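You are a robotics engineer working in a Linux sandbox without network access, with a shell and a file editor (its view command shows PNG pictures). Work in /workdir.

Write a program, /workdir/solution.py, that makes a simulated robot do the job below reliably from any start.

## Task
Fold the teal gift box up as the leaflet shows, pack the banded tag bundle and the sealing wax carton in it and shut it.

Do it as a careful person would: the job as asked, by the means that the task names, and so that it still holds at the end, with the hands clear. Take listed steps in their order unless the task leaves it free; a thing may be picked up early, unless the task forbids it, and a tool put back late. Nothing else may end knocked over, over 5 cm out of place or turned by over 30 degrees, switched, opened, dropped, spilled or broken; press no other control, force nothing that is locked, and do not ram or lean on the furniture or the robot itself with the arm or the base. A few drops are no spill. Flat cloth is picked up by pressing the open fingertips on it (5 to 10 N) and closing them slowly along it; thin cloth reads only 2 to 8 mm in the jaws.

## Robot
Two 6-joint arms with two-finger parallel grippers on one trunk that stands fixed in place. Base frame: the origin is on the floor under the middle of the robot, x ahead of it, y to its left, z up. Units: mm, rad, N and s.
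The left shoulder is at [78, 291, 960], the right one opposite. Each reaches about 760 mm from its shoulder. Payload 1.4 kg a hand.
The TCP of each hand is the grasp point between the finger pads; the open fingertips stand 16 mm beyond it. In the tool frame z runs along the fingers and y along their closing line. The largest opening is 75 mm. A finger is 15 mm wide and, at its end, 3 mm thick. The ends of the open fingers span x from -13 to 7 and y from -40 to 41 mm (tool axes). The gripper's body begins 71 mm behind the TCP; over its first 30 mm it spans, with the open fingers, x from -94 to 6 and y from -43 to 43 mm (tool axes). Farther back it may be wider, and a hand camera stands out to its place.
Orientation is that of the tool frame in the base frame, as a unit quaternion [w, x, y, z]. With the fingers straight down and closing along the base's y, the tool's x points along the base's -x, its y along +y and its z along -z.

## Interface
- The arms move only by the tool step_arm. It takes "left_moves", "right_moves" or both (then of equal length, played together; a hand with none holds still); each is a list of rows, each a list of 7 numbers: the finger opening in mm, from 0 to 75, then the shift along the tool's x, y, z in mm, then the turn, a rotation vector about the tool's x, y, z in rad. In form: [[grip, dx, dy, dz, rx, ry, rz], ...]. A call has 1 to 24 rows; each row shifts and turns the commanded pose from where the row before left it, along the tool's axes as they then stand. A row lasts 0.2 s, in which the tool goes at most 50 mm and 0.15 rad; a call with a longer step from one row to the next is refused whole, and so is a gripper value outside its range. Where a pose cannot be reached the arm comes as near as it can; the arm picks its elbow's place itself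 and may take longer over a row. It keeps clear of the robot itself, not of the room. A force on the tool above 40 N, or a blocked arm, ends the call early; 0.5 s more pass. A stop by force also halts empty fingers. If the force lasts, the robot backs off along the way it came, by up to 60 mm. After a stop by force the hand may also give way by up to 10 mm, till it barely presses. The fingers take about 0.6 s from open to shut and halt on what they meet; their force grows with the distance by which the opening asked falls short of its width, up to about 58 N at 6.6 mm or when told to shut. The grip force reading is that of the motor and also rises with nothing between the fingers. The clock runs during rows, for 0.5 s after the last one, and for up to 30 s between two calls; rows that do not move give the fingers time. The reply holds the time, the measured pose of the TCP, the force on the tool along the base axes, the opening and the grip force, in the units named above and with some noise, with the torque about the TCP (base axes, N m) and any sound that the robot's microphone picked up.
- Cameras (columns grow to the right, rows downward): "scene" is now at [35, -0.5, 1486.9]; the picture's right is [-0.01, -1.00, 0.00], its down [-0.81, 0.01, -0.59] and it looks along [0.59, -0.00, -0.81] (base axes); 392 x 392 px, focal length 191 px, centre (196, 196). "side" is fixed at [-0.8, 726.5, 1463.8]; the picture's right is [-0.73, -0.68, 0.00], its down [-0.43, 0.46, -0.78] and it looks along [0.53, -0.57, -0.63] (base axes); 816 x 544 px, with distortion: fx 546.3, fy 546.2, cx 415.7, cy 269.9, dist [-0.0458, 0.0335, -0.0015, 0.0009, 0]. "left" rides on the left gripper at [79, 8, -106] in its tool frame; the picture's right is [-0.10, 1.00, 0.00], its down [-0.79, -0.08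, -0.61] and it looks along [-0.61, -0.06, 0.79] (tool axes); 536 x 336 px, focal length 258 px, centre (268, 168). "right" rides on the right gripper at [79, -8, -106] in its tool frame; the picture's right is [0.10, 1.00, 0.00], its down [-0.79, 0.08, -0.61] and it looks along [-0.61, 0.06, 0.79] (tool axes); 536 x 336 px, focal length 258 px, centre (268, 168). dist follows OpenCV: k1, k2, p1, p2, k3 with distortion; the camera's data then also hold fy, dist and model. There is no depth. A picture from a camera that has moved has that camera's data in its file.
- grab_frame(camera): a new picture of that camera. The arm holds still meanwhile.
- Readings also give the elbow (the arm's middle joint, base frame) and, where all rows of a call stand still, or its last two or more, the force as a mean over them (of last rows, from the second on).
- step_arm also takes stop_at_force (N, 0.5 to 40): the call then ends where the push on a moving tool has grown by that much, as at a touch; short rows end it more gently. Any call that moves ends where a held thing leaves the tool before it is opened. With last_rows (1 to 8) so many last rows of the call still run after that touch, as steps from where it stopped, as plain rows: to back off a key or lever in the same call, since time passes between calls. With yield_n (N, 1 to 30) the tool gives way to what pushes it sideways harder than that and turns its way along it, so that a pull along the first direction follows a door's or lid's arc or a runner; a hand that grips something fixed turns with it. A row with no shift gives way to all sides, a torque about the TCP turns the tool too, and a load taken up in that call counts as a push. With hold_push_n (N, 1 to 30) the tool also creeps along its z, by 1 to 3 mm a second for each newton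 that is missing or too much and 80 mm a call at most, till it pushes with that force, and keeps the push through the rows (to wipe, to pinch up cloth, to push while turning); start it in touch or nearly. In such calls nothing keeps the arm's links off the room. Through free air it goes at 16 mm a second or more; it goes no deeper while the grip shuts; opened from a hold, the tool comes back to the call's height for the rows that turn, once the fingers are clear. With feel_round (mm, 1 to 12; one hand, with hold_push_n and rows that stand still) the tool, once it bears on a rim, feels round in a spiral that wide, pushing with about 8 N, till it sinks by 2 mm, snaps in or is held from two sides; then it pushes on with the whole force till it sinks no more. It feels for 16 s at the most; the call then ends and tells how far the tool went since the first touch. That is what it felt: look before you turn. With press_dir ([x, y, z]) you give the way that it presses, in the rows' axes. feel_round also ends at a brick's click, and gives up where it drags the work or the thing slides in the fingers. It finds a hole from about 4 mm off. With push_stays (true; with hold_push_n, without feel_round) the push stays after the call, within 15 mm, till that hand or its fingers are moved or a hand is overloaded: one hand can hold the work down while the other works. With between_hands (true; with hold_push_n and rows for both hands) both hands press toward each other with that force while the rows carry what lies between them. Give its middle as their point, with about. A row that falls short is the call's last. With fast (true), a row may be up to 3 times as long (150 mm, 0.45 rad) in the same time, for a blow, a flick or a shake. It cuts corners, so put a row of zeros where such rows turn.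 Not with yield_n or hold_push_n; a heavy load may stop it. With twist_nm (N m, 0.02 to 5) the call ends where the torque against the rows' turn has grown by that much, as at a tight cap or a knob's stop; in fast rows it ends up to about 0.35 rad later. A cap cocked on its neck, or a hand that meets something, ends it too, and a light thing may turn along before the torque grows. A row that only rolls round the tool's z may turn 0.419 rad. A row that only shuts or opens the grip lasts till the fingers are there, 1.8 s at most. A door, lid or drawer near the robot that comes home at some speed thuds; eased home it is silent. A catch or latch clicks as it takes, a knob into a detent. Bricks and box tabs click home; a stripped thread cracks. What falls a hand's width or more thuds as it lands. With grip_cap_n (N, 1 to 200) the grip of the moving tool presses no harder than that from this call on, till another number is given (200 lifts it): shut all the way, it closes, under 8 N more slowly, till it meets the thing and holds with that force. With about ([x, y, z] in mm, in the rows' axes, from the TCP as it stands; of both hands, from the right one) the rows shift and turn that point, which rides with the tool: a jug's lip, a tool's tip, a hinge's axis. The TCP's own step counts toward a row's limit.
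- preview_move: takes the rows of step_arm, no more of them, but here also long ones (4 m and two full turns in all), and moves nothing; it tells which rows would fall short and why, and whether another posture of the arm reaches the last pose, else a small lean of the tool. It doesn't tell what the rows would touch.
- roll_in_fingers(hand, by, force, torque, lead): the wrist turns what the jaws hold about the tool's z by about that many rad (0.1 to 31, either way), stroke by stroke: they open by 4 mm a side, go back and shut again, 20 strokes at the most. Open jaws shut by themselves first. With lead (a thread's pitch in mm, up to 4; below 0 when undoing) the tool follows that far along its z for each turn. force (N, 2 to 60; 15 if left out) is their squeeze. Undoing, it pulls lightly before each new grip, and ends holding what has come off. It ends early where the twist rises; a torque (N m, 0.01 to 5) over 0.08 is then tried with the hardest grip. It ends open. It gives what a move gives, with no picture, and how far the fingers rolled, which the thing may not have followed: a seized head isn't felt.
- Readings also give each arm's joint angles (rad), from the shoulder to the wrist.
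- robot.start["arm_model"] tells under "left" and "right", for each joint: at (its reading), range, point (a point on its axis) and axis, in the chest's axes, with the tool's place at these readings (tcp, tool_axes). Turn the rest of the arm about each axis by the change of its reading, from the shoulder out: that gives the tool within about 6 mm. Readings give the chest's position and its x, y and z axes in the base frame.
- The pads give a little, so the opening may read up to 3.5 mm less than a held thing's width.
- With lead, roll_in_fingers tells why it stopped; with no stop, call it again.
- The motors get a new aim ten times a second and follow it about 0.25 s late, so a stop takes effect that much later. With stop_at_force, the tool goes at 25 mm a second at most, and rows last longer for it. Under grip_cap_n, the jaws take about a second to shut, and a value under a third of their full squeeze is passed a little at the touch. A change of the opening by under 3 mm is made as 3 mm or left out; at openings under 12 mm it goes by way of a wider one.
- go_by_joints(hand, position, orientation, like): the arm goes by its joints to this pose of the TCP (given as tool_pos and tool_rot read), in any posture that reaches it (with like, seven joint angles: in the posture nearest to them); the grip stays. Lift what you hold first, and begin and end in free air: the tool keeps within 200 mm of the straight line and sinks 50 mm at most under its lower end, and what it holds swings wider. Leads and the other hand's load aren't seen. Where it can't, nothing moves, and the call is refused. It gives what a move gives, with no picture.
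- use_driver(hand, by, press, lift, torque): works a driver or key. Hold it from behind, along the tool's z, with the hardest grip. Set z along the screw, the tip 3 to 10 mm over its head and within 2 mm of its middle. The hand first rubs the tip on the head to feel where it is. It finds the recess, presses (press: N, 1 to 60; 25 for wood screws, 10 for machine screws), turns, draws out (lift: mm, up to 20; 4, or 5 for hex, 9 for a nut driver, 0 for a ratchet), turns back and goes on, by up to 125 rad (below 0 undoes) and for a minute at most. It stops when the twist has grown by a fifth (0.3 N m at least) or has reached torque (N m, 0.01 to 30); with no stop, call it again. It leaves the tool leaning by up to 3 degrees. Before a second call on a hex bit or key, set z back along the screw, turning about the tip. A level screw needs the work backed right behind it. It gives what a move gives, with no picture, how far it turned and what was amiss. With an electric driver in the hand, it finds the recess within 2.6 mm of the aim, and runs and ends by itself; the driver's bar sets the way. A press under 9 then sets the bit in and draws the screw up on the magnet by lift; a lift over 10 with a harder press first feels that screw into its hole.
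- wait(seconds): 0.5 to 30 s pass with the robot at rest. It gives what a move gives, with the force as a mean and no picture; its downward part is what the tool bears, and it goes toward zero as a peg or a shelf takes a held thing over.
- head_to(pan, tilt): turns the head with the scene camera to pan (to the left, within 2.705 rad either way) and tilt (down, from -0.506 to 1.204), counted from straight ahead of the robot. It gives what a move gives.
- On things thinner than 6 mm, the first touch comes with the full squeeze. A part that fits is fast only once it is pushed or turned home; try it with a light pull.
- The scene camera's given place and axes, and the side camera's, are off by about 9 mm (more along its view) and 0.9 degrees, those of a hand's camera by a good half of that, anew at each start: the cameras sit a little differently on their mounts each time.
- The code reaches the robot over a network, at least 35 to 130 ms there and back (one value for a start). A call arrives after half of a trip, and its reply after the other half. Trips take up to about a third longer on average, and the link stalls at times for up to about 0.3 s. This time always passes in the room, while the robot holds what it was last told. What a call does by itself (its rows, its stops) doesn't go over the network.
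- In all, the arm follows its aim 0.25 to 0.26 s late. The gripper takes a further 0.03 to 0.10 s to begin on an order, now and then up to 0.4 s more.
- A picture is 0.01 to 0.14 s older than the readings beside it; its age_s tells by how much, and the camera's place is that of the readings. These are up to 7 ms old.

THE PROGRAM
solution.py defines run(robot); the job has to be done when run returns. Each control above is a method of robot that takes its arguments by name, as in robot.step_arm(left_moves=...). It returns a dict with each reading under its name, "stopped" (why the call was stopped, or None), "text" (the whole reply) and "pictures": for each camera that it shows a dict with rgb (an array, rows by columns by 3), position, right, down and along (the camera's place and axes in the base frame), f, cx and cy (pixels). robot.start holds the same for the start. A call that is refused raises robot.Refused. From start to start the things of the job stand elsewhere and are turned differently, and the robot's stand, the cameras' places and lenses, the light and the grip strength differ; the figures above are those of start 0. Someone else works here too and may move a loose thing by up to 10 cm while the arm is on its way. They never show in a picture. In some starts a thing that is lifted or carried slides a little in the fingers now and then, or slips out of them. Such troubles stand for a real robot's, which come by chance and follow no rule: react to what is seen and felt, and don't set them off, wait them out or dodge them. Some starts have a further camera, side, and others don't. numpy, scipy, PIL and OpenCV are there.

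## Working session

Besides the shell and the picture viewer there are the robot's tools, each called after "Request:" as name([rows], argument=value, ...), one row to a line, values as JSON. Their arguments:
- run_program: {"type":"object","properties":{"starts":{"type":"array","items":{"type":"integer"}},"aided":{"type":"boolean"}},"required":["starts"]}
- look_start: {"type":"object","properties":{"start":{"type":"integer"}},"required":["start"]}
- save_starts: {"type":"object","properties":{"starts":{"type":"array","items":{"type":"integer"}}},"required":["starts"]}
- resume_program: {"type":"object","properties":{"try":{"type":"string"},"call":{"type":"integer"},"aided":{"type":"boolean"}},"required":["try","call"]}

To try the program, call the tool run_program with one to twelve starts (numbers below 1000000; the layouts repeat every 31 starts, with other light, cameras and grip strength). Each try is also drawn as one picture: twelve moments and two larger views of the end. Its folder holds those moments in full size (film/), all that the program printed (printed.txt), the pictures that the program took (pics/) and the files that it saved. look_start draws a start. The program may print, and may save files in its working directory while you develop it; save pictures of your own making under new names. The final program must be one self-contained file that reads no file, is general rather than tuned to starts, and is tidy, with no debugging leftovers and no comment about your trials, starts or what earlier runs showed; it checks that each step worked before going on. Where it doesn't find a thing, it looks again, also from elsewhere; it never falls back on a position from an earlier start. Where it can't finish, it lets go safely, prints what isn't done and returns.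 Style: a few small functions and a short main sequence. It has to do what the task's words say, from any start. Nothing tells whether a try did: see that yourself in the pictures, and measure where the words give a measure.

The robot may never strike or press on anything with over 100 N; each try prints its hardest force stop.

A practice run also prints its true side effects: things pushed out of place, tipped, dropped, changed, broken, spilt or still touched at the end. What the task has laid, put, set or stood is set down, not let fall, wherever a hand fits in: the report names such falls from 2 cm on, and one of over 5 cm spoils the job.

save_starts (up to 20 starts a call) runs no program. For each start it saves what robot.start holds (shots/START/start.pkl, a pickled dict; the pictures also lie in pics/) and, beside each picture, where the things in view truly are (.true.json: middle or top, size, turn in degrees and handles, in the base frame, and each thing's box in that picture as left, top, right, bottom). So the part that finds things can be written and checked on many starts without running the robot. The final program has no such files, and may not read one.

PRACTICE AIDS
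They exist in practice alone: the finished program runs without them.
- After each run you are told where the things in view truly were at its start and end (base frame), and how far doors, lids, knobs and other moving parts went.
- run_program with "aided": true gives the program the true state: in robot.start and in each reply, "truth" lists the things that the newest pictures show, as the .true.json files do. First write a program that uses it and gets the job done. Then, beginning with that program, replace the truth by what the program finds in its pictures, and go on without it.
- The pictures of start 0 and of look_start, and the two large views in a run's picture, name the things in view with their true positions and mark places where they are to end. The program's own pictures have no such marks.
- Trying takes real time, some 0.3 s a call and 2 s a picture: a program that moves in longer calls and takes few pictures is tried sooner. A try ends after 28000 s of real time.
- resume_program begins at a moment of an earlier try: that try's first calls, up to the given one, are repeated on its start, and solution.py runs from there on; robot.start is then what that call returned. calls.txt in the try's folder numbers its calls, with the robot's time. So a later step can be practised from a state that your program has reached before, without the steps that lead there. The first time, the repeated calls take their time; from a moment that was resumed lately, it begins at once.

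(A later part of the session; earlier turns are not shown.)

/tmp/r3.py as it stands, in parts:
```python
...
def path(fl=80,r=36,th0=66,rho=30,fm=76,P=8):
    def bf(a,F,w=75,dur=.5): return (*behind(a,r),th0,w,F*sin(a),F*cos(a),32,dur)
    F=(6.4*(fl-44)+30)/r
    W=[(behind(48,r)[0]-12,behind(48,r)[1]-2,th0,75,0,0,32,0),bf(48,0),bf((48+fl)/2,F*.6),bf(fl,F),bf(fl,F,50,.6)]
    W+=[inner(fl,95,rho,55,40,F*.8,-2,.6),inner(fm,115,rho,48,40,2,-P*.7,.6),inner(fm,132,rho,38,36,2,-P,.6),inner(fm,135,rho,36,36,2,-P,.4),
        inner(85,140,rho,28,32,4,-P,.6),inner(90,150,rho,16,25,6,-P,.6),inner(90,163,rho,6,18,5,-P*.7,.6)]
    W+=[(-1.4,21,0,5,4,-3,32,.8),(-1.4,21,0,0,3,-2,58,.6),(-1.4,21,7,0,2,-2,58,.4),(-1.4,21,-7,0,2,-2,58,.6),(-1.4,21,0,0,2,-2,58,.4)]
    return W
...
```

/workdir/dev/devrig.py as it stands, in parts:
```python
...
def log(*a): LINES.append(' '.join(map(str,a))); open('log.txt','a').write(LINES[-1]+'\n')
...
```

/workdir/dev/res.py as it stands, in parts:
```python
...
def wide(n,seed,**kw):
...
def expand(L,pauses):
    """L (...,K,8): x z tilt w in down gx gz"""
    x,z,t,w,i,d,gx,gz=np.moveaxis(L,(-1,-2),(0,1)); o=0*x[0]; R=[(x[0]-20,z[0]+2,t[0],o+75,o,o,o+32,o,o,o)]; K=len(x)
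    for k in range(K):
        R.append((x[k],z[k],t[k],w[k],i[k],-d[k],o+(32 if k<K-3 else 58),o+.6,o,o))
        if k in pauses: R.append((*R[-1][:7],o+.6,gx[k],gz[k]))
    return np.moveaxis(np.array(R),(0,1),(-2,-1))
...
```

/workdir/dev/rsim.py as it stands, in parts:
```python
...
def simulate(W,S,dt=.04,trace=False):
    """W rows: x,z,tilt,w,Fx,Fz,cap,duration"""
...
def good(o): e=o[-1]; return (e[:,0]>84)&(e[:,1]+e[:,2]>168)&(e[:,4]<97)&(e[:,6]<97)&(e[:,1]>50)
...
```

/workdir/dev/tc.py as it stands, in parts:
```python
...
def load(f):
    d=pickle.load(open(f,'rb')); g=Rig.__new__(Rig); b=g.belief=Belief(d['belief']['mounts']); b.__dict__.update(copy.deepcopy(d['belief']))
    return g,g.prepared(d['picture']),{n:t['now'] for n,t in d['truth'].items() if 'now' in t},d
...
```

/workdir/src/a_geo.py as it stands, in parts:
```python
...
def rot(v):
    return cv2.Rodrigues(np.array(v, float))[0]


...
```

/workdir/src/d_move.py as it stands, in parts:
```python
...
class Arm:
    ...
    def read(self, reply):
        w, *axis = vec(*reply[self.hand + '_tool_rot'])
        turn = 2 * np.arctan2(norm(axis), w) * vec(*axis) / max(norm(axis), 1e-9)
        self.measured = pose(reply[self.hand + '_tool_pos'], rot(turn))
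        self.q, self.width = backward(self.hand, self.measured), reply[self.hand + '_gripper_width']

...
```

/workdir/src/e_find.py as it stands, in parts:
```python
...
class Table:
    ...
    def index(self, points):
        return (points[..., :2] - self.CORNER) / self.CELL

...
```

```bash
cd /workdir; cat dev/rsim.py; cat dev/res.py; cat /tmp/r13.py
```

```text
"""quasi-static batch simulation of the roll (dev only). x inward, z up from the front hinge axis, u lateral."""
import numpy as np,sys
exec(open('/workdir/src/a_geo.py').read())
D=np.pi/180
PL=[(413,133,0),(360,170,0),(420,120,-15),(380,150,20),(450,110,5),(400,190,-10)]
def tool_of(place,x,z,tilt,w,pitch):
    B=flat_pose(*place)@flat_pose(0,-86.6,90,0); R=hand_axes(0,tilt,0,pitch); pt=vec(0,-w/2,TIP)
    return B@pose(vec(x,0,z+1.4)-R@pt,R),pt,B
def best_pitch(place,W):
    return max(range(-40,41,10),key=lambda p:min(min(joint_room(backward(RIGHT,tool_of(place,*w[:4],p)[0])) for w in W),.14)-.002*abs(p))
def scen(n,seed=0,splits=((30,30),),**kw):
    r=np.random.default_rng(seed); S={}
    sp=np.array(splits,float)[np.arange(n)%len(splits)]; S['split']=np.arange(n)%len(splits)
    S['t0'],S['i0']=(sp+r.normal(0,2.5,(n,2))).T; S['vt']=sp[:,0]<10; S['vi']=sp[:,1]<10
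    S['f0']=r.uniform(42,54,n); S['s0']=r.uniform(78,81,n); S['e0']=r.uniform(72,84,n)
    S['mu']=r.uniform(.35,.45,n); S['muf']=r.uniform(.85,1.3,n); S['k']=r.uniform(.8,1.2,(n,7))*r.uniform(.9,1.1,(n,1))
    S['dx']=r.normal(0,2.5,n); S['dz']=r.normal(0,2.5,n); S['dth']=r.normal(0,1,n)*D; S['st']=r.uniform(.7,1.4,(n,6)); S['pl']=r.integers(0,len(PL),n)
    S['held']=np.ones(n,bool); S['bias']=r.normal(0,.4,(n,6))*STICTION
    S['gain']=np.ones(n); S['sn']=np.full(n,81.); S['cf']=np.full(n,1e-3); S['cc']=np.full(n,1e-3); S['kb']=np.full(n,50.); S['k4']=np.full(n,1e7); S['kv']=np.full(n,4.); S['yv']=np.full(n,17.)
    for k,v in kw.items(): S[k]=S[k]*0+v
    return S
def simulate(W,S,dt=.04,trace=False):
    """W rows: x,z,tilt,w,Fx,Fz,cap,duration"""
    W=np.array(W,float); n=len(S['mu']); W=W if W.ndim==3 else np.repeat(W[None],n,0)
    ts=np.r_[0,np.cumsum(W[0,1:,7])]; T=np.arange(0,ts[-1]+.3,dt); rowsT=np.arange(0,T[-1]+.4,.2)
    M=np.array([np.interp(rowsT,ts,e) for e in np.eye(len(ts))]).T; W=W.copy(); W0=W.copy()
    pit=S['pit']; B=(flat_pose(*S['place'].T)@flat_pose(0,-86.6,90,0))[:,None]
    def ip(A):
        k=T/.2; i=k.astype(int); f=(k-i).reshape(-1,*[1]*(A.ndim-2)); return A[:,i]*(1-f)+A[:,i+1]*f
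    def commands():
        path=M@W[...,:7]
        R=spin(path[...,2]*D,(0,-1,0))@hand_axes(0)@spin(pit*D,(0,1,0))[:,None]; pt=np.stack([0*path[...,3],-path[...,3]/2,0*path[...,3]+TIP],-1)
        Tt=B@pose(np.stack([path[...,0],0*path[...,0],path[...,1]+1.4],-1)-(R@pt[...,None])[...,0],R); qs=backward(RIGHT,Tt); slack=np.zeros_like(qs)
        for k in range(1,len(rowsT)): slack[:,k]=np.clip(slack[:,k-1]+(qs[:,k]-qs[:,k-1])/.002,-1,1)
        F=turned(B,np.stack([path[...,4],0*path[...,4],path[...,5]],-1))*S['gain'][:,None,None]; cs=pushing(RIGHT,qs,pt,F)-qs+STICTION*slack+S['bias'][:,None]
        pl,ln,_=chain(RIGHT,qs); vv=np.cross(ln,apply(Tt,FINGERTIPS)[...,None,:]-pl)@B[...,:3,:3]; js=np.stack([vv[...,0],vv[...,2],-(ln@B[...,:3,1:2])[...,0]],-2)
        return ip(qs),ip(cs),ip(js),ip(path)
    QW,QC,JJ,P=commands(); P0=P.copy(); fb={int(round(t/dt)):j for j,t in enumerate(ts) if W.shape[2]>8 and W[:,j,8:].any()}
    # dofs: f t i sA eA sB eB | dq6 | w
    q=np.zeros((n,16)); q[:,:7]=np.c_[S['f0'],S['t0'],S['i0'],np.where(S['held'],89,81),S['e0'],S['s0'],S['e0']]*D; q[:,13]=P[:,0,3]
    K=vec(6.4,3.1,3.1,5.7,1.3,5.7,1.3)*S['k']/D; band=vec(5,6,6,8.5,8,8.5,8)*D; fr=K*band
    rest=q[:,:7]-band; rest[:,[3,5]]=(S['sn'][:,None]-8.5)*D; q[:,5]+=(S['sn']-81)*D; virgin=np.c_[S['vt'],S['vi']]; rest[:,1:3][virgin]=0
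    KP=STIFFNESS*1000; fj=KP*STICTION*S['st']; v=np.zeros((n,16)); out=[]; ar=np.arange(n)
    KN=60.; L=vec(51,6.7,47.7); lam=None
    for k in range(len(T)):
        if k in fb:
            j=fb[k]; W[:,j+1:,:2]-=(W[:,j,8:10]*np.clip(out[-1][:,12:14],-15,15))[:,None]; QW,QC,JJ,P=commands()
        x,z,tilt,w,_,_,cap=P[:,k].T; J3=JJ[:,k]; qdot=(QW[:,k]-QW[:,max(k-1,0)])/dt
        def centre(p): p=p.T; return np.c_[p[0]+p[3]/2*cos(p[2]),p[1]+p[3]/2*sin(p[2]),p[2]*D]
        hw=centre(P[:,max(k-1,0)]); hv=(centre(P[:,k])-hw)/dt
        h=hw+np.c_[S['dx'],S['dz'],S['dth']]+(J3@q[:,7:13,None])[...,0]; hr=h-np.c_[S['dx'],S['dz'],S['dth']]; h=h+J3[:,:,3]*q[:,14:15]; h[:,0]+=q[:,15]
        ang=np.cumsum(q[:,:3],1); d=np.stack([-np.cos(ang),np.sin(ang)],-1); H=np.concatenate([np.zeros((n,1,2)),np.cumsum(d*L[:,None],1)],1)
        def chainJ(p,j):       # velocity (x,z) of a point on panel j
            J=np.zeros((n,2,16))
            for m in range(j+1): r=p-H[:,m]; J[:,0,m]=r[:,1]; J[:,1,m]=-r[:,0]
            return J
        jaw=np.c_[np.cos(h[:,2]),np.sin(h[:,2])]; up=np.c_[-jaw[:,1],jaw[:,0]]
        def handJ(p,s):
            r=p-h[:,:2]; J=np.zeros((n,2,16)); J[:,0,7:13]=J3[:,0]-r[:,1:]*J3[:,2]; J[:,1,7:13]=J3[:,1]+r[:,:1]*J3[:,2]; J[:,:,13]=s*jaw/2; J[:,:,14]=J[:,:,10]; J[:,0,15]=1
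            return J,hv[:,:2]+hv[:,2:]*np.c_[-r[:,1],r[:,0]]
        C=[]
        def near(p,j):
            a=np.clip(((p-H[:,j])*d[:,j]).sum(1),0,L[j]); c=H[:,j]+a[:,None]*d[:,j]; e=p-c; r=norm(e,axis=1)+1e-9; return c,e/r[:,None],r
        def add(gap_,nn,J2,v0,mu,Ju=None):
            cr=S['cf'] if mu is S['muf'] else S['cc']
            tt=np.c_[-nn[:,1],nn[:,0]]; R=np.stack([nn,tt],1)
            C.append((gap_,np.concatenate([R@J2,np.zeros((n,1,16)) if Ju is None else Ju[:,None]],1),np.c_[(R@v0[...,None])[...,0],np.zeros(n)],mu,cr))
        for b in(3,5):
            s,e=q[:,b],q[:,b+1]; rad=np.c_[np.cos(s),0*s,np.sin(s)]; inn=np.c_[-np.sin(s),0*s,np.cos(s)]; X=vec(0,1,0)   # (u out,x,z)
            al=-np.cos(e)[:,None]*X+np.sin(e)[:,None]*inn; no=np.sin(e)[:,None]*X+np.cos(e)[:,None]*inn
            for (a,l,o),js in(((49.3,37.7,1.4),(1,2)),((49.3,37.7,-1.4),(0,1,2)),((39.5,58,-1.4),(0,)),((4,58,-1.4),(0,)),((8,58,1.4),(2,)),((39.5,58,1.4),(2,))):
                p3=a*rad+l*al+o*no+3.3*X; Je=np.zeros((n,3,16)); Je[:,0,b]=-p3[:,2]; Je[:,2,b]=p3[:,0]; Je[:,:,b+1]=l*no-o*al
                for j in js:
                    c,nn,r=near(p3[:,1:],j); inw=np.c_[d[:,j,1],-d[:,j,0]]; sg=np.where(((nn*inw).sum(1)<-.99)&(r<4),-1,1)
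                    add(sg*r-1.4,nn*sg[:,None],Je[:,1:]-chainJ(c,j),np.zeros((n,2)),S['mu'],Je[:,0])
        for s in(-1,1):
            tip=h[:,:2]+s*jaw*(q[:,13:14]/2+1.)+up*1.
            for j in range(3):
                c,nn,r=near(tip,j); Jh,v0=handJ(c,s); add(r-2.4,nn,Jh-chainJ(c,j),v0,S['muf'])
                p=H[:,j+1]; a=((p-tip)*up).sum(1); g=((tip-p)*jaw).sum(1)*s-2.4
                Jh,v0=handJ(p,s); add(np.where((a>0)&(g>-2.5),g,9),s*jaw,Jh-chainJ(p,j),v0,S['muf'])
        E=H[:,2]+51.6*d[:,2]; slot=(E[:,0]<7.6); Z=np.zeros((n,2)); one=np.ones((n,1))
        add(np.where(slot|(E[:,1]<.6),E[:,1]+.5,E[:,1]-1.4),one*vec(0,1),chainJ(E,2),Z,S['mu'])
        add(np.where(E[:,1]<1.1,7.6-E[:,0],9),one*vec(-1,0),chainJ(E,2),Z,S['mu'])
        G=np.stack([c[0] for c in C],1); J=np.stack([c[1] for c in C],1); V0=np.stack([c[2] for c in C],1); MU=np.stack([c[3] for c in C],1); CR=np.stack([c[4] for c in C],1)
        act=np.argsort(G,1)[:,:12]; G,J,V0,MU,CR=(A_[ar[:,None],act] for A_ in(G,J,V0,MU,CR))
        Kh=K.copy(); Kh[:,1:3]=np.where(virgin,K[:,1:3]*S['kv'][:,None],K[:,1:3])
        Q=np.zeros((n,16)); Kd=np.zeros((n,16)); Q[:,:7]=-Kh*(q[:,:7]-rest); Kd[:,:7]=Kh
        Q[:,7:13]=KP*(QC[:,k]-q[:,7:13]); Kd[:,7:13]=KP; Kd[:,14]=S['k4']; Kd[:,15]=S['kb']; Q[:,14:]=-Kd[:,14:]*q[:,14:]
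        def stop(i,lim,kk,on):
            on=on&(q[:,i]+v[:,i]*dt>lim); Q[:,i]-=on*kk*(q[:,i]-lim); Kd[:,i]+=on*kk
        stop(0,90.5*D,3e4,(q[:,3]>86*D)|(q[:,5]>86*D)); stop(3,92*D,2e4,True); stop(5,92*D,2e4,True); stop(1,135*D,1e4,True); stop(2,135*D,1e4,True)
        Q[:,3]-=S['held']*5e3*(q[:,3]-90*D); Kd[:,3]+=S['held']*5e3
        fw=8.8*(w-q[:,13]); Q[:,13]=np.clip(fw,-cap,60)/1.; Kd[:,13]=np.where(fw>-cap,8.8,0)
        damp=np.r_[K[0]*.04,KP*.05,.15,1e3,.02]*np.ones((n,1))
        for it in range(9):
            vc=(J@v[:,None,:,None])[...,0]+V0; g=G+vc[...,0]*dt; N=np.maximum(-g,0)*KN
            lam=N if it==0 else .5*(lam+N)
            on=(g<0)|(lam>.02)&(g<.02); ct=np.minimum(MU*lam/np.maximum(np.hypot(vc[...,1],vc[...,2]),.15),1/CR)
            Wt=np.stack([on*KN*dt,ct,ct],-1); rhs=np.stack([on*KN*-G,0*G,0*G],-1)-Wt*V0
            Jf=J.reshape(n,-1,16); A=(Jf*Wt.reshape(n,-1,1)).swapaxes(1,2)@Jf; b=Q+(rhs.reshape(n,1,-1)@Jf)[:,0]
            dg=damp+Kd*dt; dg[:,:7]+=fr/np.maximum(abs(v[:,:7]),.004); cj=fj/np.maximum(abs(v[:,7:13]+qdot),.001); dg[:,7:13]+=cj; b[:,7:13]-=cj*qdot
            A[:,range(16),range(16)]+=dg; v=np.linalg.solve(A,b[...,None])[...,0]
        q=q+v*dt; q[:,13]=np.maximum(q[:,13],0)
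        virgin=virgin&(abs(q[:,1:3]-rest[:,1:3])<S['yv'][:,None]*D)
        grow=np.maximum(.5*q[:,:7]-rest,0)*dt/1.5; grow[:,1:3][virgin]=0; rest=rest+grow
        o=h[:,:2]-jaw*q[:,13:14]/2
        out.append(np.c_[q[:,:7]/D,o,h[:,2]/D,q[:,13],-Q[:,13],hr[:,:2]-np.c_[np.cos(hr[:,2]),np.sin(hr[:,2])]*q[:,13:14]/2-P0[:,k,:2]])
    return T,np.array(out),ts
def good(o): e=o[-1]; return (e[:,0]>84)&(e[:,1]+e[:,2]>168)&(e[:,4]<97)&(e[:,6]<97)&(e[:,1]>50)
def show(T,o,ts,k):
    for t in list(ts)+[T[-1]]:
        r=o[min(np.searchsorted(T,t),len(T)-1),k]; print(f'{t:4.1f} f{r[0]:3.0f} t{r[1]:3.0f} i{r[2]:3.0f} sA{r[3]:3.0f} eA{r[4]:4.0f} sB{r[5]:3.0f} eB{r[6]:4.0f} o({r[7]:.0f},{r[8]:.0f}) th{r[9]:.0f} w{r[10]:.0f} G{r[11]:.0f}')
def report(W,S,splits):
    T,o,ts=simulate(W,S); g=good(o); e=o[-1]
    lock=~g&(e[:,5]<87.5)&(e[:,6]<100); esc=~g&((e[:,4]>=100)|(e[:,6]>=100))
    print(' | '.join(f'{sp} {g[S["split"]==k].mean():.2f} L{lock[S["split"]==k].mean():.1f} E{esc[S["split"]==k].mean():.1f}' for k,sp in enumerate(splits)),f'all {g.mean():.2f}',flush=True); return T,o,ts
def behind(a,r): return -r*cos(a)-1.4*sin(a),r*sin(a)-1.4*cos(a)

def tips(f,total,r,rho,share=.45):
    t=total*share; A=51*vec(-cos(f),sin(f)); B=A+6.7*vec(-cos(f+t),sin(f+t)); a=f+total
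    return vec(*behind(f,r)),B+rho*vec(-cos(a),sin(a))+1.4*vec(-sin(a),-cos(a))
def four(f,total,r,rho,tang,rad,dur,cap=32,f0=44,maxtilt=68):
    o,i=tips(f,total,r,rho); d=i-o; tilt=np.degrees(np.arctan2(d[1],d[0])); m=(o+i)/2; u=m/norm(m); F=(6.4*(f-f0)+30)/norm(m)*tang
    return (*o,min(tilt,maxtilt),min(norm(d),75),F*u[1]-rad*u[0],-F*u[0]-rad*u[1],cap,dur)
import os; os.environ['OMP_NUM_THREADS']=os.environ['OPENBLAS_NUM_THREADS']='1'
import sys,time,pickle; sys.path.insert(0,'/workdir/dev'); from rsim import *
np.set_printoptions(precision=1,suppress=True,linewidth=170)
sp=((46,44),(42,38),(52,40),(38,52),(60,30),(30,60),(46,48))
PP=np.array([(395,92,-13,0),(383,118,5,-10),(393,160,4,-20),(500,118,15,-30),(422,205,5,-40),(415,148,-2,-20),(455,123,33,-30),(398,150,-7,-20),(360,120,10,0),(440,90,0,-10)],float)
def wide(n,seed,**kw):
    S=scen(n,seed,sp); r=np.random.default_rng(seed+1); ln=lambda m,s:m*np.exp(s*r.normal(size=n))
    S['f0']=r.uniform(38,52,n); S['e0']=r.uniform(75,84,n); S['s0']=r.uniform(78,81,n); S['place']=PP[(k:=r.integers(0,len(PP),n)),:3]; S['pit']=PP[k,3]
    S['mu']=ln(.52,.12); S['muf']=ln(.88,.18); S['cf']=ln(.5,.8); S['cc']=ln(.13,.7); S['kb']=ln(2.2,.45); S['k4']=ln(1.1e5,.3); S['kv']=ln(2.9,.15); S['yv']=ln(20,.1)
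    S['k']=np.stack([ln(m,s) for m,s in((.29,.22),(1.5,.14),(1.5,.14),(.36,.3),(1,.2),(.36,.3),(1,.2))],1)*ln(1,.12)[:,None]; S['st']*=1.15; S['dx']=r.normal(-2,3,n); S['dz']=r.normal(-.3,3,n); S['gain']=ln(1.04,.1)
    kw={**{k:float(v) for k,v in (a.split('=') for a in sys.argv if '=' in a)},**kw}
    if 'e0' in kw: S['e0']+=kw.pop('e0')-80
    for k,v in kw.items(): S[k]=S[k]*0+v
    return S
def reward(o,W):
    e=o[-1]; tot=e[:,1]+e[:,2]; c=lambda x:np.clip(x,0,1); ears=(np.maximum(e[:,4],e[:,6])<97)
    return good(o)+.6*c((e[:,1]-50)/32)*(tot>150)+.4*c((tot-110)/65)*ears+.2*ears+.2*c((e[:,5]-80)/8)*ears-.02*np.maximum(abs(W[:,:,4])-7,0).sum(1)-.02*np.maximum(-W[:,:,5]-10,0).sum(1)-.02*np.maximum(o[:,:,8].max(0)-42,0)
def expand(L,pauses):
    """L (...,K,8): x z tilt w in down gx gz"""
    x,z,t,w,i,d,gx,gz=np.moveaxis(L,(-1,-2),(0,1)); o=0*x[0]; R=[(x[0]-20,z[0]+2,t[0],o+75,o,o,o+32,o,o,o)]; K=len(x)
    for k in range(K):
        R.append((x[k],z[k],t[k],w[k],i[k],-d[k],o+(32 if k<K-3 else 58),o+.6,o,o))
        if k in pauses: R.append((*R[-1][:7],o+.6,gx[k],gz[k]))
    return np.moveaxis(np.array(R),(0,1),(-2,-1))
if __name__=='__main__':
    name=sys.argv[1]; L,pauses,top=pickle.load(open(f'/tmp/es_{name}.pkl','rb')); L=np.array(L,float); r=np.random.default_rng(int(time.time())); K=len(L); t0=time.time()
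    sig=np.zeros((K,8)); sig[:,:6]=(2,2,3,2.5,1,1); sig[-4:,3]=0; sig[-4:,0]=0; sig[-3:,2]=1.5; sig[0,3:6]=0; sig[list(pauses),6:]=.15*(L[list(pauses),6:].any())
    sm=np.exp(-.5*((np.arange(K)[:,None]-np.arange(K))/.8)**2); sm/=norm(sm,axis=1)[:,None]; m=0; g=0
    while time.time()-t0<float(sys.argv[2]):
        n=140; S=wide(n,r.integers(1e9)); S={k:np.concatenate([v,v]) for k,v in S.items()}; E=sm@r.normal(size=(n,K,8)); Ls=L+np.concatenate([E,-E])*sig
        Ls[...,3]=np.clip(Ls[...,3],0,75); Ls[...,2]=np.minimum(Ls[...,2],top+3); Ws=expand(Ls,pauses)
        T,o,ts=simulate(Ws,S,.06); R=np.nan_to_num(reward(o,Ws)); gr=((R[:n]-R[n:])[:,None,None]*E).mean(0)/2; m=.6*m+gr
        L=L+1.3*m*sig; L[:,3]=np.clip(L[:,3],0,75); L[:,2]=np.minimum(L[:,2],top); g+=1
        if g%8==1: print(g,round(R.mean(),2),round(good(o).mean(),2),end='; ',flush=True)
        pickle.dump((L,pauses,top),open(f'/tmp/es_{name}.pkl','wb'))
    print(); print(L); report(expand(L,pauses),wide(350,1),sp)
import sys; sys.argv=['x']; sys.path.insert(0,'/workdir/dev'); import res; from res import *
ns={}; s=open('/workdir/src/h_front.py').read(); exec(s[s.index('ROLL = '):s.index('STANDING =')],ns)
L=np.array([(*r,.62,.62) for leg in ns['ROLL'] for r in leg],float); L[:,1]-=1.4
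def rep(W,S):
    T,o,ts=simulate(W,S,.05); g=good(o); e=o[-1]
    print(' | '.join(f'{p} {g[S["split"]==k].mean():.2f} t{np.median(e[g&(S["split"]==k),1]) if (g&(S["split"]==k)).any() else 0:.0f}' for k,p in enumerate(res.sp)),f'all {g.mean():.2f}',flush=True); return o
if __name__=='__main__':
    res.sp=((52,43),(55,40),(45,45),(30,40),(45,58),(62,40),(25,52),(60,55))
    o=rep(expand(L,(2,4,6,8,11)),wide(400,1))
    print(o[-1,:64:8,:7].round())
```

```bash
cd /workdir; cat > /tmp/f1.py <<'E'
import sys; sys.argv=['x']; sys.path.insert(0,'/workdir/dev'); import res; from res import *
ns={}; s=open('/workdir/src/h_front.py').read(); exec(s[s.index('ROLL = '):s.index('STANDING =')],ns)
L=np.array([(*r,.62,.62) for leg in ns['ROLL'] for r in leg],float); L[:,1]-=1.4
res.sp=((38,30),(32,30),(28,35),(34,59),(49,60),(22,62))
W=expand(L,(2,4,6,8,11)); S=wide(120,1); t=time.time(); T,o,ts=simulate(W,S,.05); print(time.time()-t)
for k,p in enumerate(res.sp):
    m=(S['split']==k)&good(o); print(p,m.mean()*6)
    for j in (4,7,10,13,16,17,18,19,20):
        r=np.median(o[min(np.searchsorted(T,ts[j]),len(T)-1)][m],0); print(f'   {j} f{r[0]:3.0f} t{r[1]:3.0f} i{r[2]:3.0f} sB{r[5]:3.0f} o({r[7]:.0f},{r[8]:.0f}) th{r[9]:.0f} w{r[10]:.0f} G{r[11]:.0f}')
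E
python3 /tmp/f1.py; python3 - <<'E'
import pickle,sys
sys.path.insert(0,'/workdir/dev')
exec(open('/workdir/src/a_geo.py').read())
import numpy as np
for st,calls in ((17,(294,295,297,320,322)),(12,(318,319,321,341,343)),(7,(372,373,375,409,411)),(6,(350,352,409,411))):
    L={r[0]:r for r in pickle.load(open(f'/workdir/runs/061_start{st}/log.pkl','rb'))}
    for c in calls:
        n,name,kw,r,a=L[c]
        if name!='step_arm': n,name,kw,r,a=L[c-1]
        w,*ax=r['right_tool_rot']; R=rot(2*np.arctan2(norm(ax),w)*np.array(ax)/norm(ax))
        print(st,n,'F',r['right_wrist_force'],'T',r['right_wrist_torque'],'z',R[:,2].round(2),'y',R[:,1].round(2),'pos',r['right_tool_pos'],'w',r['right_gripper_width'],r['right_gripper_force'],round(a['top']),round(a['inner']))
E
```

```text
3.8284642696380615
(38, 30) 0.8999999999999999
   4 f 91 t 34 i 29 sB 77 o(-1,30) th50 w75 G3
   7 f 90 t 36 i 36 sB 78 o(-1,29) th43 w57 G2
   10 f 85 t 43 i 47 sB 81 o(-3,28) th37 w49 G2
   13 f 91 t 58 i 59 sB 86 o(-1,24) th18 w42 G4
   16 f 88 t 77 i 92 sB 88 o(-1,18) th12 w14 G32
   17 f 88 t 77 i 91 sB 89 o(-1,18) th14 w14 G32
   18 f 88 t 79 i 91 sB 89 o(-1,18) th13 w13 G58
   19 f 89 t 79 i100 sB 89 o(-1,17) th4 w9 G58
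   20 f 91 t 81 i101 sB 89 o(-2,12) th-3 w8 G58
(32, 30) 0.6000000000000001
   4 f 91 t 26 i 28 sB 75 o(-1,30) th50 w75 G3
   7 f 86 t 35 i 44 sB 76 o(-3,29) th43 w57 G2
   10 f 82 t 36 i 58 sB 79 o(-5,28) th37 w49 G4
   13 f 87 t 46 i 73 sB 85 o(-2,25) th18 w42 G4
   16 f 88 t 68 i100 sB 88 o(-1,15) th14 w16 G32
   17 f 88 t 70 i100 sB 88 o(-1,14) th14 w15 G32
   18 f 88 t 73 i100 sB 88 o(-1,15) th13 w13 G58
   19 f 89 t 75 i106 sB 88 o(-1,14) th5 w8 G58
   20 f 91 t 75 i106 sB 89 o(-2,6) th-2 w8 G58
(28, 35) 0.95
   4 f 91 t 24 i 32 sB 76 o(-1,32) th50 w75 G3
   7 f 87 t 32 i 46 sB 76 o(-3,31) th43 w57 G2
   10 f 81 t 36 i 59 sB 80 o(-6,28) th37 w49 G5
   13 f 88 t 47 i 74 sB 85 o(-2,22) th17 w42 G5
   16 f 88 t 62 i100 sB 88 o(-1,17) th13 w15 G32
   17 f 88 t 63 i 99 sB 88 o(-1,16) th14 w15 G32
   18 f 88 t 65 i107 sB 88 o(-1,16) th13 w14 G58
   19 f 89 t 71 i111 sB 89 o(-1,15) th5 w8 G58
   20 f 91 t 71 i110 sB 89 o(-2,9) th-3 w8 G58
(34, 59) 0.95
   4 f 91 t 28 i 55 sB 78 o(-1,30) th50 w75 G3
   7 f 86 t 28 i 56 sB 78 o(-3,27) th43 w57 G1
   10 f 84 t 32 i 69 sB 80 o(-4,27) th37 w49 G2
   13 f 90 t 45 i 79 sB 84 o(-1,22) th18 w42 G3
   16 f 89 t 57 i111 sB 87 o(-1,16) th13 w15 G32
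   17 f 89 t 59 i110 sB 87 o(-1,16) th14 w15 G32
   18 f 88 t 61 i110 sB 87 o(-1,16) th13 w13 G58
   19 f 89 t 63 i115 sB 88 o(-1,17) th3 w8 G58
   20 f 90 t 65 i116 sB 88 o(-2,13) th-3 w8 G58
(49, 60) 1.0
   4 f 91 t 39 i 55 sB 81 o(-1,30) th50 w75 G3
   7 f 81 t 40 i 55 sB 81 o(-5,25) th43 w57 G0
   10 f 79 t 43 i 67 sB 83 o(-6,21) th36 w49 G2
   13 f 87 t 58 i 74 sB 87 o(-2,16) th17 w42 G3
   16 f 89 t 72 i103 sB 88 o(-1,12) th12 w13 G32
   17 f 88 t 73 i101 sB 88 o(-1,12) th14 w13 G32
   18 f 88 t 75 i101 sB 89 o(-1,13) th13 w12 G58
   19 f 89 t 77 i102 sB 89 o(-1,11) th5 w8 G58
   20 f 91 t 78 i104 sB 89 o(-2,7) th-3 w8 G58
(22, 62) 0.8999999999999999
   4 f 91 t 18 i 60 sB 76 o(-1,31) th50 w75 G3
   7 f 87 t 19 i 63 sB 76 o(-3,27) th43 w57 G1
   10 f 84 t 23 i 75 sB 79 o(-4,26) th37 w49 G3
   13 f 90 t 38 i 86 sB 84 o(-1,21) th18 w42 G3
   16 f 89 t 53 i115 sB 86 o(-1,16) th13 w14 G32
   17 f 89 t 55 i114 sB 87 o(-1,15) th14 w14 G32
   18 f 89 t 58 i114 sB 87 o(-1,15) th13 w13 G58
   19 f 89 t 64 i116 sB 88 o(-1,15) th4 w8 G58
   20 f 90 t 64 i117 sB 88 o(-2,12) th-2 w8 G58
17 293 F [0.5, -0.5, -1.4] T [-0.01, -0.01, 0.01] z [ 0.37  0.39 -0.84] y [-0.31  0.91  0.28] pos [451.4, 33.1, 790.4] w 40.7 1.8 55 75
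17 295 F [1.6, 5.7, 7.4] T [-0.72, -0.23, -0.34] z [ 0.4   0.33 -0.85] y [-0.33  0.92  0.21] pos [454.8, 20.5, 786.6] w 15.1 28.0 58 110
17 296 F [-8.3, -6.5, 13.5] T [1.33, -0.06, -0.09] z [ 0.46  0.04 -0.89] y [-0.3   0.95 -0.11] pos [455.4, 17.2, 787.3] w 9.4 48.0 72 108
17 320 F [3.9, 7.8, 3.4] T [-1.17, -0.01, -0.07] z [ 0.22  0.31 -0.93] y [-0.4  0.9  0.2] pos [473.7, 18.3, 781.0] w 15.1 29.5 57 114
17 321 F [-1.1, 0.0, 10.0] T [1.05, 0.35, -0.06] z [ 0.28  0.02 -0.96] y [-0.36  0.93 -0.09] pos [473.7, 14.9, 782.3] w 9.0 43.5 70 110
12 317 F [-2.1, -5.5, 3.6] T [0.14, -0.05, 0.01] z [ 0.61  0.3  -0.73] y [-0.13  0.95  0.28] pos [380.3, 89.7, 790.4] w 41.2 0.7 61 60
12 319 F [0.7, 8.0, 6.1] T [-0.93, 0.59, -0.56] z [ 0.63  0.26 -0.73] y [-0.14  0.96  0.22] pos [384.3, 75.1, 781.6] w 16.8 29.1 79 89
12 320 F [-3.2, -5.3, 15.4] T [1.39, 0.57, 0.07] z [ 0.64 -0.04 -0.77] y [-0.1   0.99 -0.13] pos [384.1, 73.2, 787.9] w 9.2 56.3 71 109
12 341 F [4.3, 8.1, 4.0] T [-1.08, 0.41, 0.01] z [ 0.32  0.24 -0.91] y [-0.16  0.97  0.2 ] pos [393.0, 78.7, 782.9] w 16.0 27.4 67 103
12 342 F [-5.5, -8.1, 9.5] T [1.59, -0.21, 0.21] z [ 0.32 -0.11 -0.94] y [-0.11  0.98 -0.15] pos [391.9, 75.7, 785.8] w 9.6 55.9 76 105
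7 371 F [-1.3, -1.3, 1.6] T [0.08, 0.03, 0.1] z [ 0.18  0.34 -0.93] y [0.31 0.87 0.38] pos [377.6, 27.0, 795.0] w 40.4 1.7 73 56
7 373 F [4.6, 6.1, 4.1] T [-0.59, 0.33, 0.28] z [ 0.17  0.31 -0.94] y [0.29 0.89 0.35] pos [371.8, 15.7, 788.3] w 18.2 28.1 85 80
7 374 F [-2.4, -4.1, 13.9] T [0.79, -0.4, 0.19] z [-0.02 -0.02 -1.  ] y [ 0.35  0.94 -0.03] pos [366.4, 14.1, 789.1] w 9.0 59.3 70 110
7 409 F [2.6, 6.2, 5.1] T [-0.88, 0.38, -0.36] z [ 0.13  0.29 -0.95] y [-0.29 -0.91 -0.31] pos [361.7, 45.7, 792.5] w 16.0 28.8 67 102
7 410 F [-7.5, -6.5, 10.8] T [1.38, -0.97, 0.24] z [-0.04 -0.07 -1.  ] y [-0.31 -0.95  0.08] pos [356.7, 46.9, 784.5] w 10.4 58.6 80 101
6 350 F [4.0, 3.5, 8.6] T [-0.72, 0.73, 0.11] z [-0.11  0.44 -0.89] y [-0.42 -0.83 -0.36] pos [363.7, 57.5, 797.3] w 16.3 31.5 73 92
6 351 F [-6.9, -8.4, 15.0] T [1.26, -1.02, 0.39] z [-0.27  0.12 -0.95] y [-0.42 -0.91  0.01] pos [362.7, 59.7, 795.4] w 13.4 53.9 74 96
6 409 F [-3.7, -4.5, 10.0] T [0.03, 0.1, 0.01] z [ 0.25  0.4  -0.88] y [-0.4   0.87  0.28] pos [427.4, 79.1, 805.9] w 24.0 24.5 26 108
6 410 F [-3.8, -3.1, 17.8] T [0.56, 0.55, 0.13] z [ 0.38  0.06 -0.92] y [-0.38  0.92 -0.09] pos [427.2, 78.3, 801.6] w 9.0 53.6 57 122
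```

```bash
cd /workdir; cat > /tmp/f2.py <<'E'
import sys; sys.argv=['x']; sys.path.insert(0,'/workdir/dev'); import res; from res import *
ns={}; s=open('/workdir/src/h_front.py').read(); exec(s[s.index('ROLL = '):s.index('STANDING =')],ns)
L=np.array([(*r,.62,.62) for leg in ns['ROLL'] for r in leg],float); L[:,1]-=1.4
res.sp=((38,30),(32,30),(28,35),(34,59),(22,62))
W0=expand(L,(2,4,6,8,11))[:18]
def trial(strats,n=50):
    K=max(map(len,strats.values())); Ws=[]
    for rows in strats.values():
        rows=list(rows)+[rows[-1]]*(K-len(rows))
        Ws.append(np.repeat(np.vstack([W0,[(x,z,t,w,i,-d,cap,.6,0,0) for x,z,t,w,i,d,cap in rows]])[None],n,0))
    S=wide(n,1); S={k:np.concatenate([v]*len(strats)) for k,v in S.items()}
    T,o,ts=simulate(np.concatenate(Ws),S,.05); k0=np.searchsorted(T,ts[17]); ok=(o[k0,:,1]+o[k0,:,2]>160)&(np.maximum(o[k0,:,4],o[k0,:,6])<97)
    best=np.where(o[k0:,:,1]+o[k0:,:,2]>176,o[k0:,:,1],0).max(0)
    for j,name in enumerate(strats):
        m=ok&(np.arange(len(ok))//n==j)
        print(f'{name:14}',' '.join(f'{np.median(best[m&(S["split"]==k)]):3.0f}' for k in range(5)),f'>=80: {(best[m]>=80).mean():.2f} |',
              ' '.join('t%.0f/%.0f z%.0f th%.0f w%.0f f%.0f,'%tuple(np.median(o[min(np.searchsorted(T,t),len(T)-1)][m],0)[[1,2,8,9,10,0]]) for t in ts[[19,min(21,len(ts)-1),-1]]),flush=True)
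def seq(tilts,cap,z=20,i=1,d=7,x=-1.4): return [(x,z,t,0,i,d,cap) for t in tilts]
if __name__=='__main__':
    trial({'now':[(-1.4,17.6,10,0,2.2,5.5,58),(-1.4,22.6,1,0,1.7,7.5,58),(-1.4,15.6,-12,0,.2,7.5,58)],
     'more58':seq((10,1,-12,-20,-30),58),'more35':seq((10,1,-12,-20,-30),35),'more20':seq((10,1,-12,-20,-30),20),
     'more35 d15':seq((10,1,-12,-20,-30),35,d=15),'more20 d15':seq((10,1,-12,-20,-30),20,d=15),'more58 d0':seq((10,1,-12,-20,-30),58,d=0),
     'more58 in6':seq((10,1,-12,-20,-30),58,i=6),'more58 out4':seq((10,1,-12,-20,-30),58,i=-4)})
E
time python3 /tmp/f2.py
```

```text
now             82  78  72  77  70 >=80: 0.30 | t75/105 z16 th4 w8 f89, t76/105 z10 th-3 w8 f91, t77/105 z9 th-3 w8 f91,
more58          84  78  71  77  69 >=80: 0.33 | t75/105 z16 th4 w8 f89, t77/105 z6 th-8 w12 f91, t77/104 z4 th-17 w19 f91,
more35          85  79  74  77  72 >=80: 0.38 | t75/105 z15 th5 w9 f89, t77/104 z7 th-10 w15 f91, t78/103 z6 th-20 w22 f91,
more20          84  81  77  78  75 >=80: 0.42 | t76/103 z13 th6 w11 f89, t78/103 z7 th-12 w17 f91, t78/103 z8 th-22 w24 f91,
more35 d15      86  81  77  80  75 >=80: 0.45 | t76/104 z13 th5 w9 f89, t80/102 z3 th-11 w15 f91, t80/101 z1 th-19 w22 f91,
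more20 d15      85  82  79  81  78 >=80: 0.50 | t77/102 z11 th6 w11 f89, t80/101 z3 th-13 w17 f91, t80/100 z1 th-22 w24 f91,
more58 d0       82  77  71  76  66 >=80: 0.25 | t74/107 z18 th4 w8 f89, t75/107 z11 th-8 w12 f91, t76/106 z11 th-17 w19 f91,
more58 in6      83  78  71  77  68 >=80: 0.33 | t75/105 z16 th4 w8 f89, t77/105 z5 th-7 w11 f91, t77/104 z3 th-16 w18 f91,
more58 out4     84  78  72  77  69 >=80: 0.33 | t75/105 z16 th3 w8 f89, t77/105 z7 th-9 w12 f91, t77/104 z5 th-18 w20 f91,
real	0m12.282s
user	0m12.027s
sys	0m0.248s
```

```bash
cd /workdir; grep -n "MARK" runs/061_start17/log.txt | sed -n 1,14p; awk '/== set_upright/{f=1} f' runs/061_start17/log.txt | head -28 | cut -c1-140; python3 - <<'E'
import pickle
d=pickle.load(open('/workdir/runs/061_start17/state277.pkl','rb')) if False else None
import glob
f=sorted(glob.glob('/workdir/runs/061_start17/state*.pkl'),key=lambda s:int(s.split('state')[1][:-4]))[9]
d=pickle.load(open(f,'rb')); print(f, list(d['truth'])); print(d['truth']['top'], d['truth']['inner'], d['truth']['teal gift box'])
E
```

```text
18:30 38s MARK survey 
36:46 77s MARK fold 
99:119 218s MARK fold 
125:144 287s MARK fold 
132:152 304s MARK fold 
168:210 425s MARK fold_ears 
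187:231 474s MARK fold 
189:231 474s MARK fold_ears 
201:247 503s MARK hoist_front 
212:262 528s MARK raise_front 
225:277 560s MARK set_upright near=82 nfe=78
246:304 607s MARK roll_over 
266:329 657s MARK roll_over 
286:354 707s MARK roll_over 
== set_upright
  > pinch_move l si-1 al20 pi0 fl1 ti0 s0.14 c0.00 pair0.14
274 555s   l above+down e[-1 -0 0] g40/0   
275 557s   l grip e[0 -1 0] g2/30   near=91 nfe=87
276 558s   l hold e[-1 -1 -2] g2/29   
277 560s MARK set_upright near=82 nfe=78
== roll_over
  > roll_move r al0 pi-30 fl0 s0.05 c0.06 pair0.03
  > pinch_move l si1 al40 pi-30 fl0 ti0 s0.06 c0.06 pair0.00
282 568s look r 81/92 d[-3 -0 1] E[-0 9 2] W top:38/28 inner:24/35 | 
284 573s   l above+down e[-4 -3 -1] g40/0   
285 575s   l grip e[-5 -1 -5] g2/50   far=88 ffe=85 box[437 106 13]
286 576s   l hold e[-9 2 -9] g2/34   
287 576s look r 58/72 d[2 -0 0] E[4 11 2] W top:40/28 inner:23/35 far:78/88 ffe:79/85 | 
288 578s   r above+near e[1 -2 0] g75/0   near=79 nfe=81 front=58 top=38 inner=46 ffe=87
289 581s   r 0 e[-3 3 8] g75/1  h[-2 -4 -0] near=77 nfe=101 front=90 top=33 inner=43 far=91 ffe=90
291 582s   r 1 e[-4 8 3] g57/0  h[-1 -1 -0] nfe=98 inner=50 far=89
292 584s   r 2 e[-3 20 7] g50/2  h[-2 -1 -0] near=80 nfe=88 front=82 inner=66
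   !293 stopped: stopped in row 6 (right hand): the held thing left the tool; the commanded pose 
294 587s   r 3 e[-2 27 4] g41/2  h[2 -4 3] near=85 front=87 top=55 inner=75
295 590s   r 4 e[-2 33 16] g15/28  h[-1 -1 -0] near=87 nfe=90 front=89 top=58 inner=110
297 592s   r 5 e[-2 26 14] g9/48  h[-6 2 -0] top=72 inner=108 box[434 103 15]
300 597s look r 15/77 BAD d[0 0 0] E[5 27 0] W front:90/82 top:86/28 fbe:91/87 | front=82 top=28 inner=97 far=88 fbe=87 box[436 90 15]
301 597s look r 37/143 BAD d[0 0 0] E[5 27 0] W front:90/82 top:86/28 fbe:91/87 | 
   SURPRISE {'front': np.float64(49.31263799791995), 'top': np.float64(50.094304373934335), 'inner': np.float64(51.70415311316539), 'far': n
304 607s look s 292/308 d[-1 3 3] E[-1 9 2] W fbe:91/87 | box[441 97 16]
304 607s MARK roll_over 
== roll_over
/workdir/runs/061_start17/state277.pkl ['teal gift box', 'banded tag bundle', 'inside', 'sealing wax carton', 'near', 'near front ear', 'near back ear', 'front', 'top', 'back', 'inner', 'near wing', 'far', 'far front ear', 'lid', 'far back ear', 'flap', 'small order board', 'far wing', 'leaflet']
{'name': 'teal gift box wall top', 'centre': [472.0, -14.0, 790.0], 'moves': 'turns', 'axis': [-0.98, -0.22, 0.0], 'pivot': [472.0, -13.0, 786.0], 'now': 28.4, 'shut_open': [90.0, 0.0]} {'name': 'teal gift box inner wall', 'centre': [470.0, -8.0, 817.0], 'handles': [[469.0, -3.0, 833.0]], 'moves': 'turns', 'axis': [-0.98, -0.22, 0.0], 'pivot': [472.0, -15.0, 793.0], 'now': 35.0, 'shut_open': [90.0, 0.0]} {'name': 'teal gift box', 'centre': [444.0, 108.0, 752.0], 'size': [188.0, 173.0, 3.0], 'yaw': 13.0, 'tilt': 0, 'foot_top_z': [750.0, 753.0]}
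```

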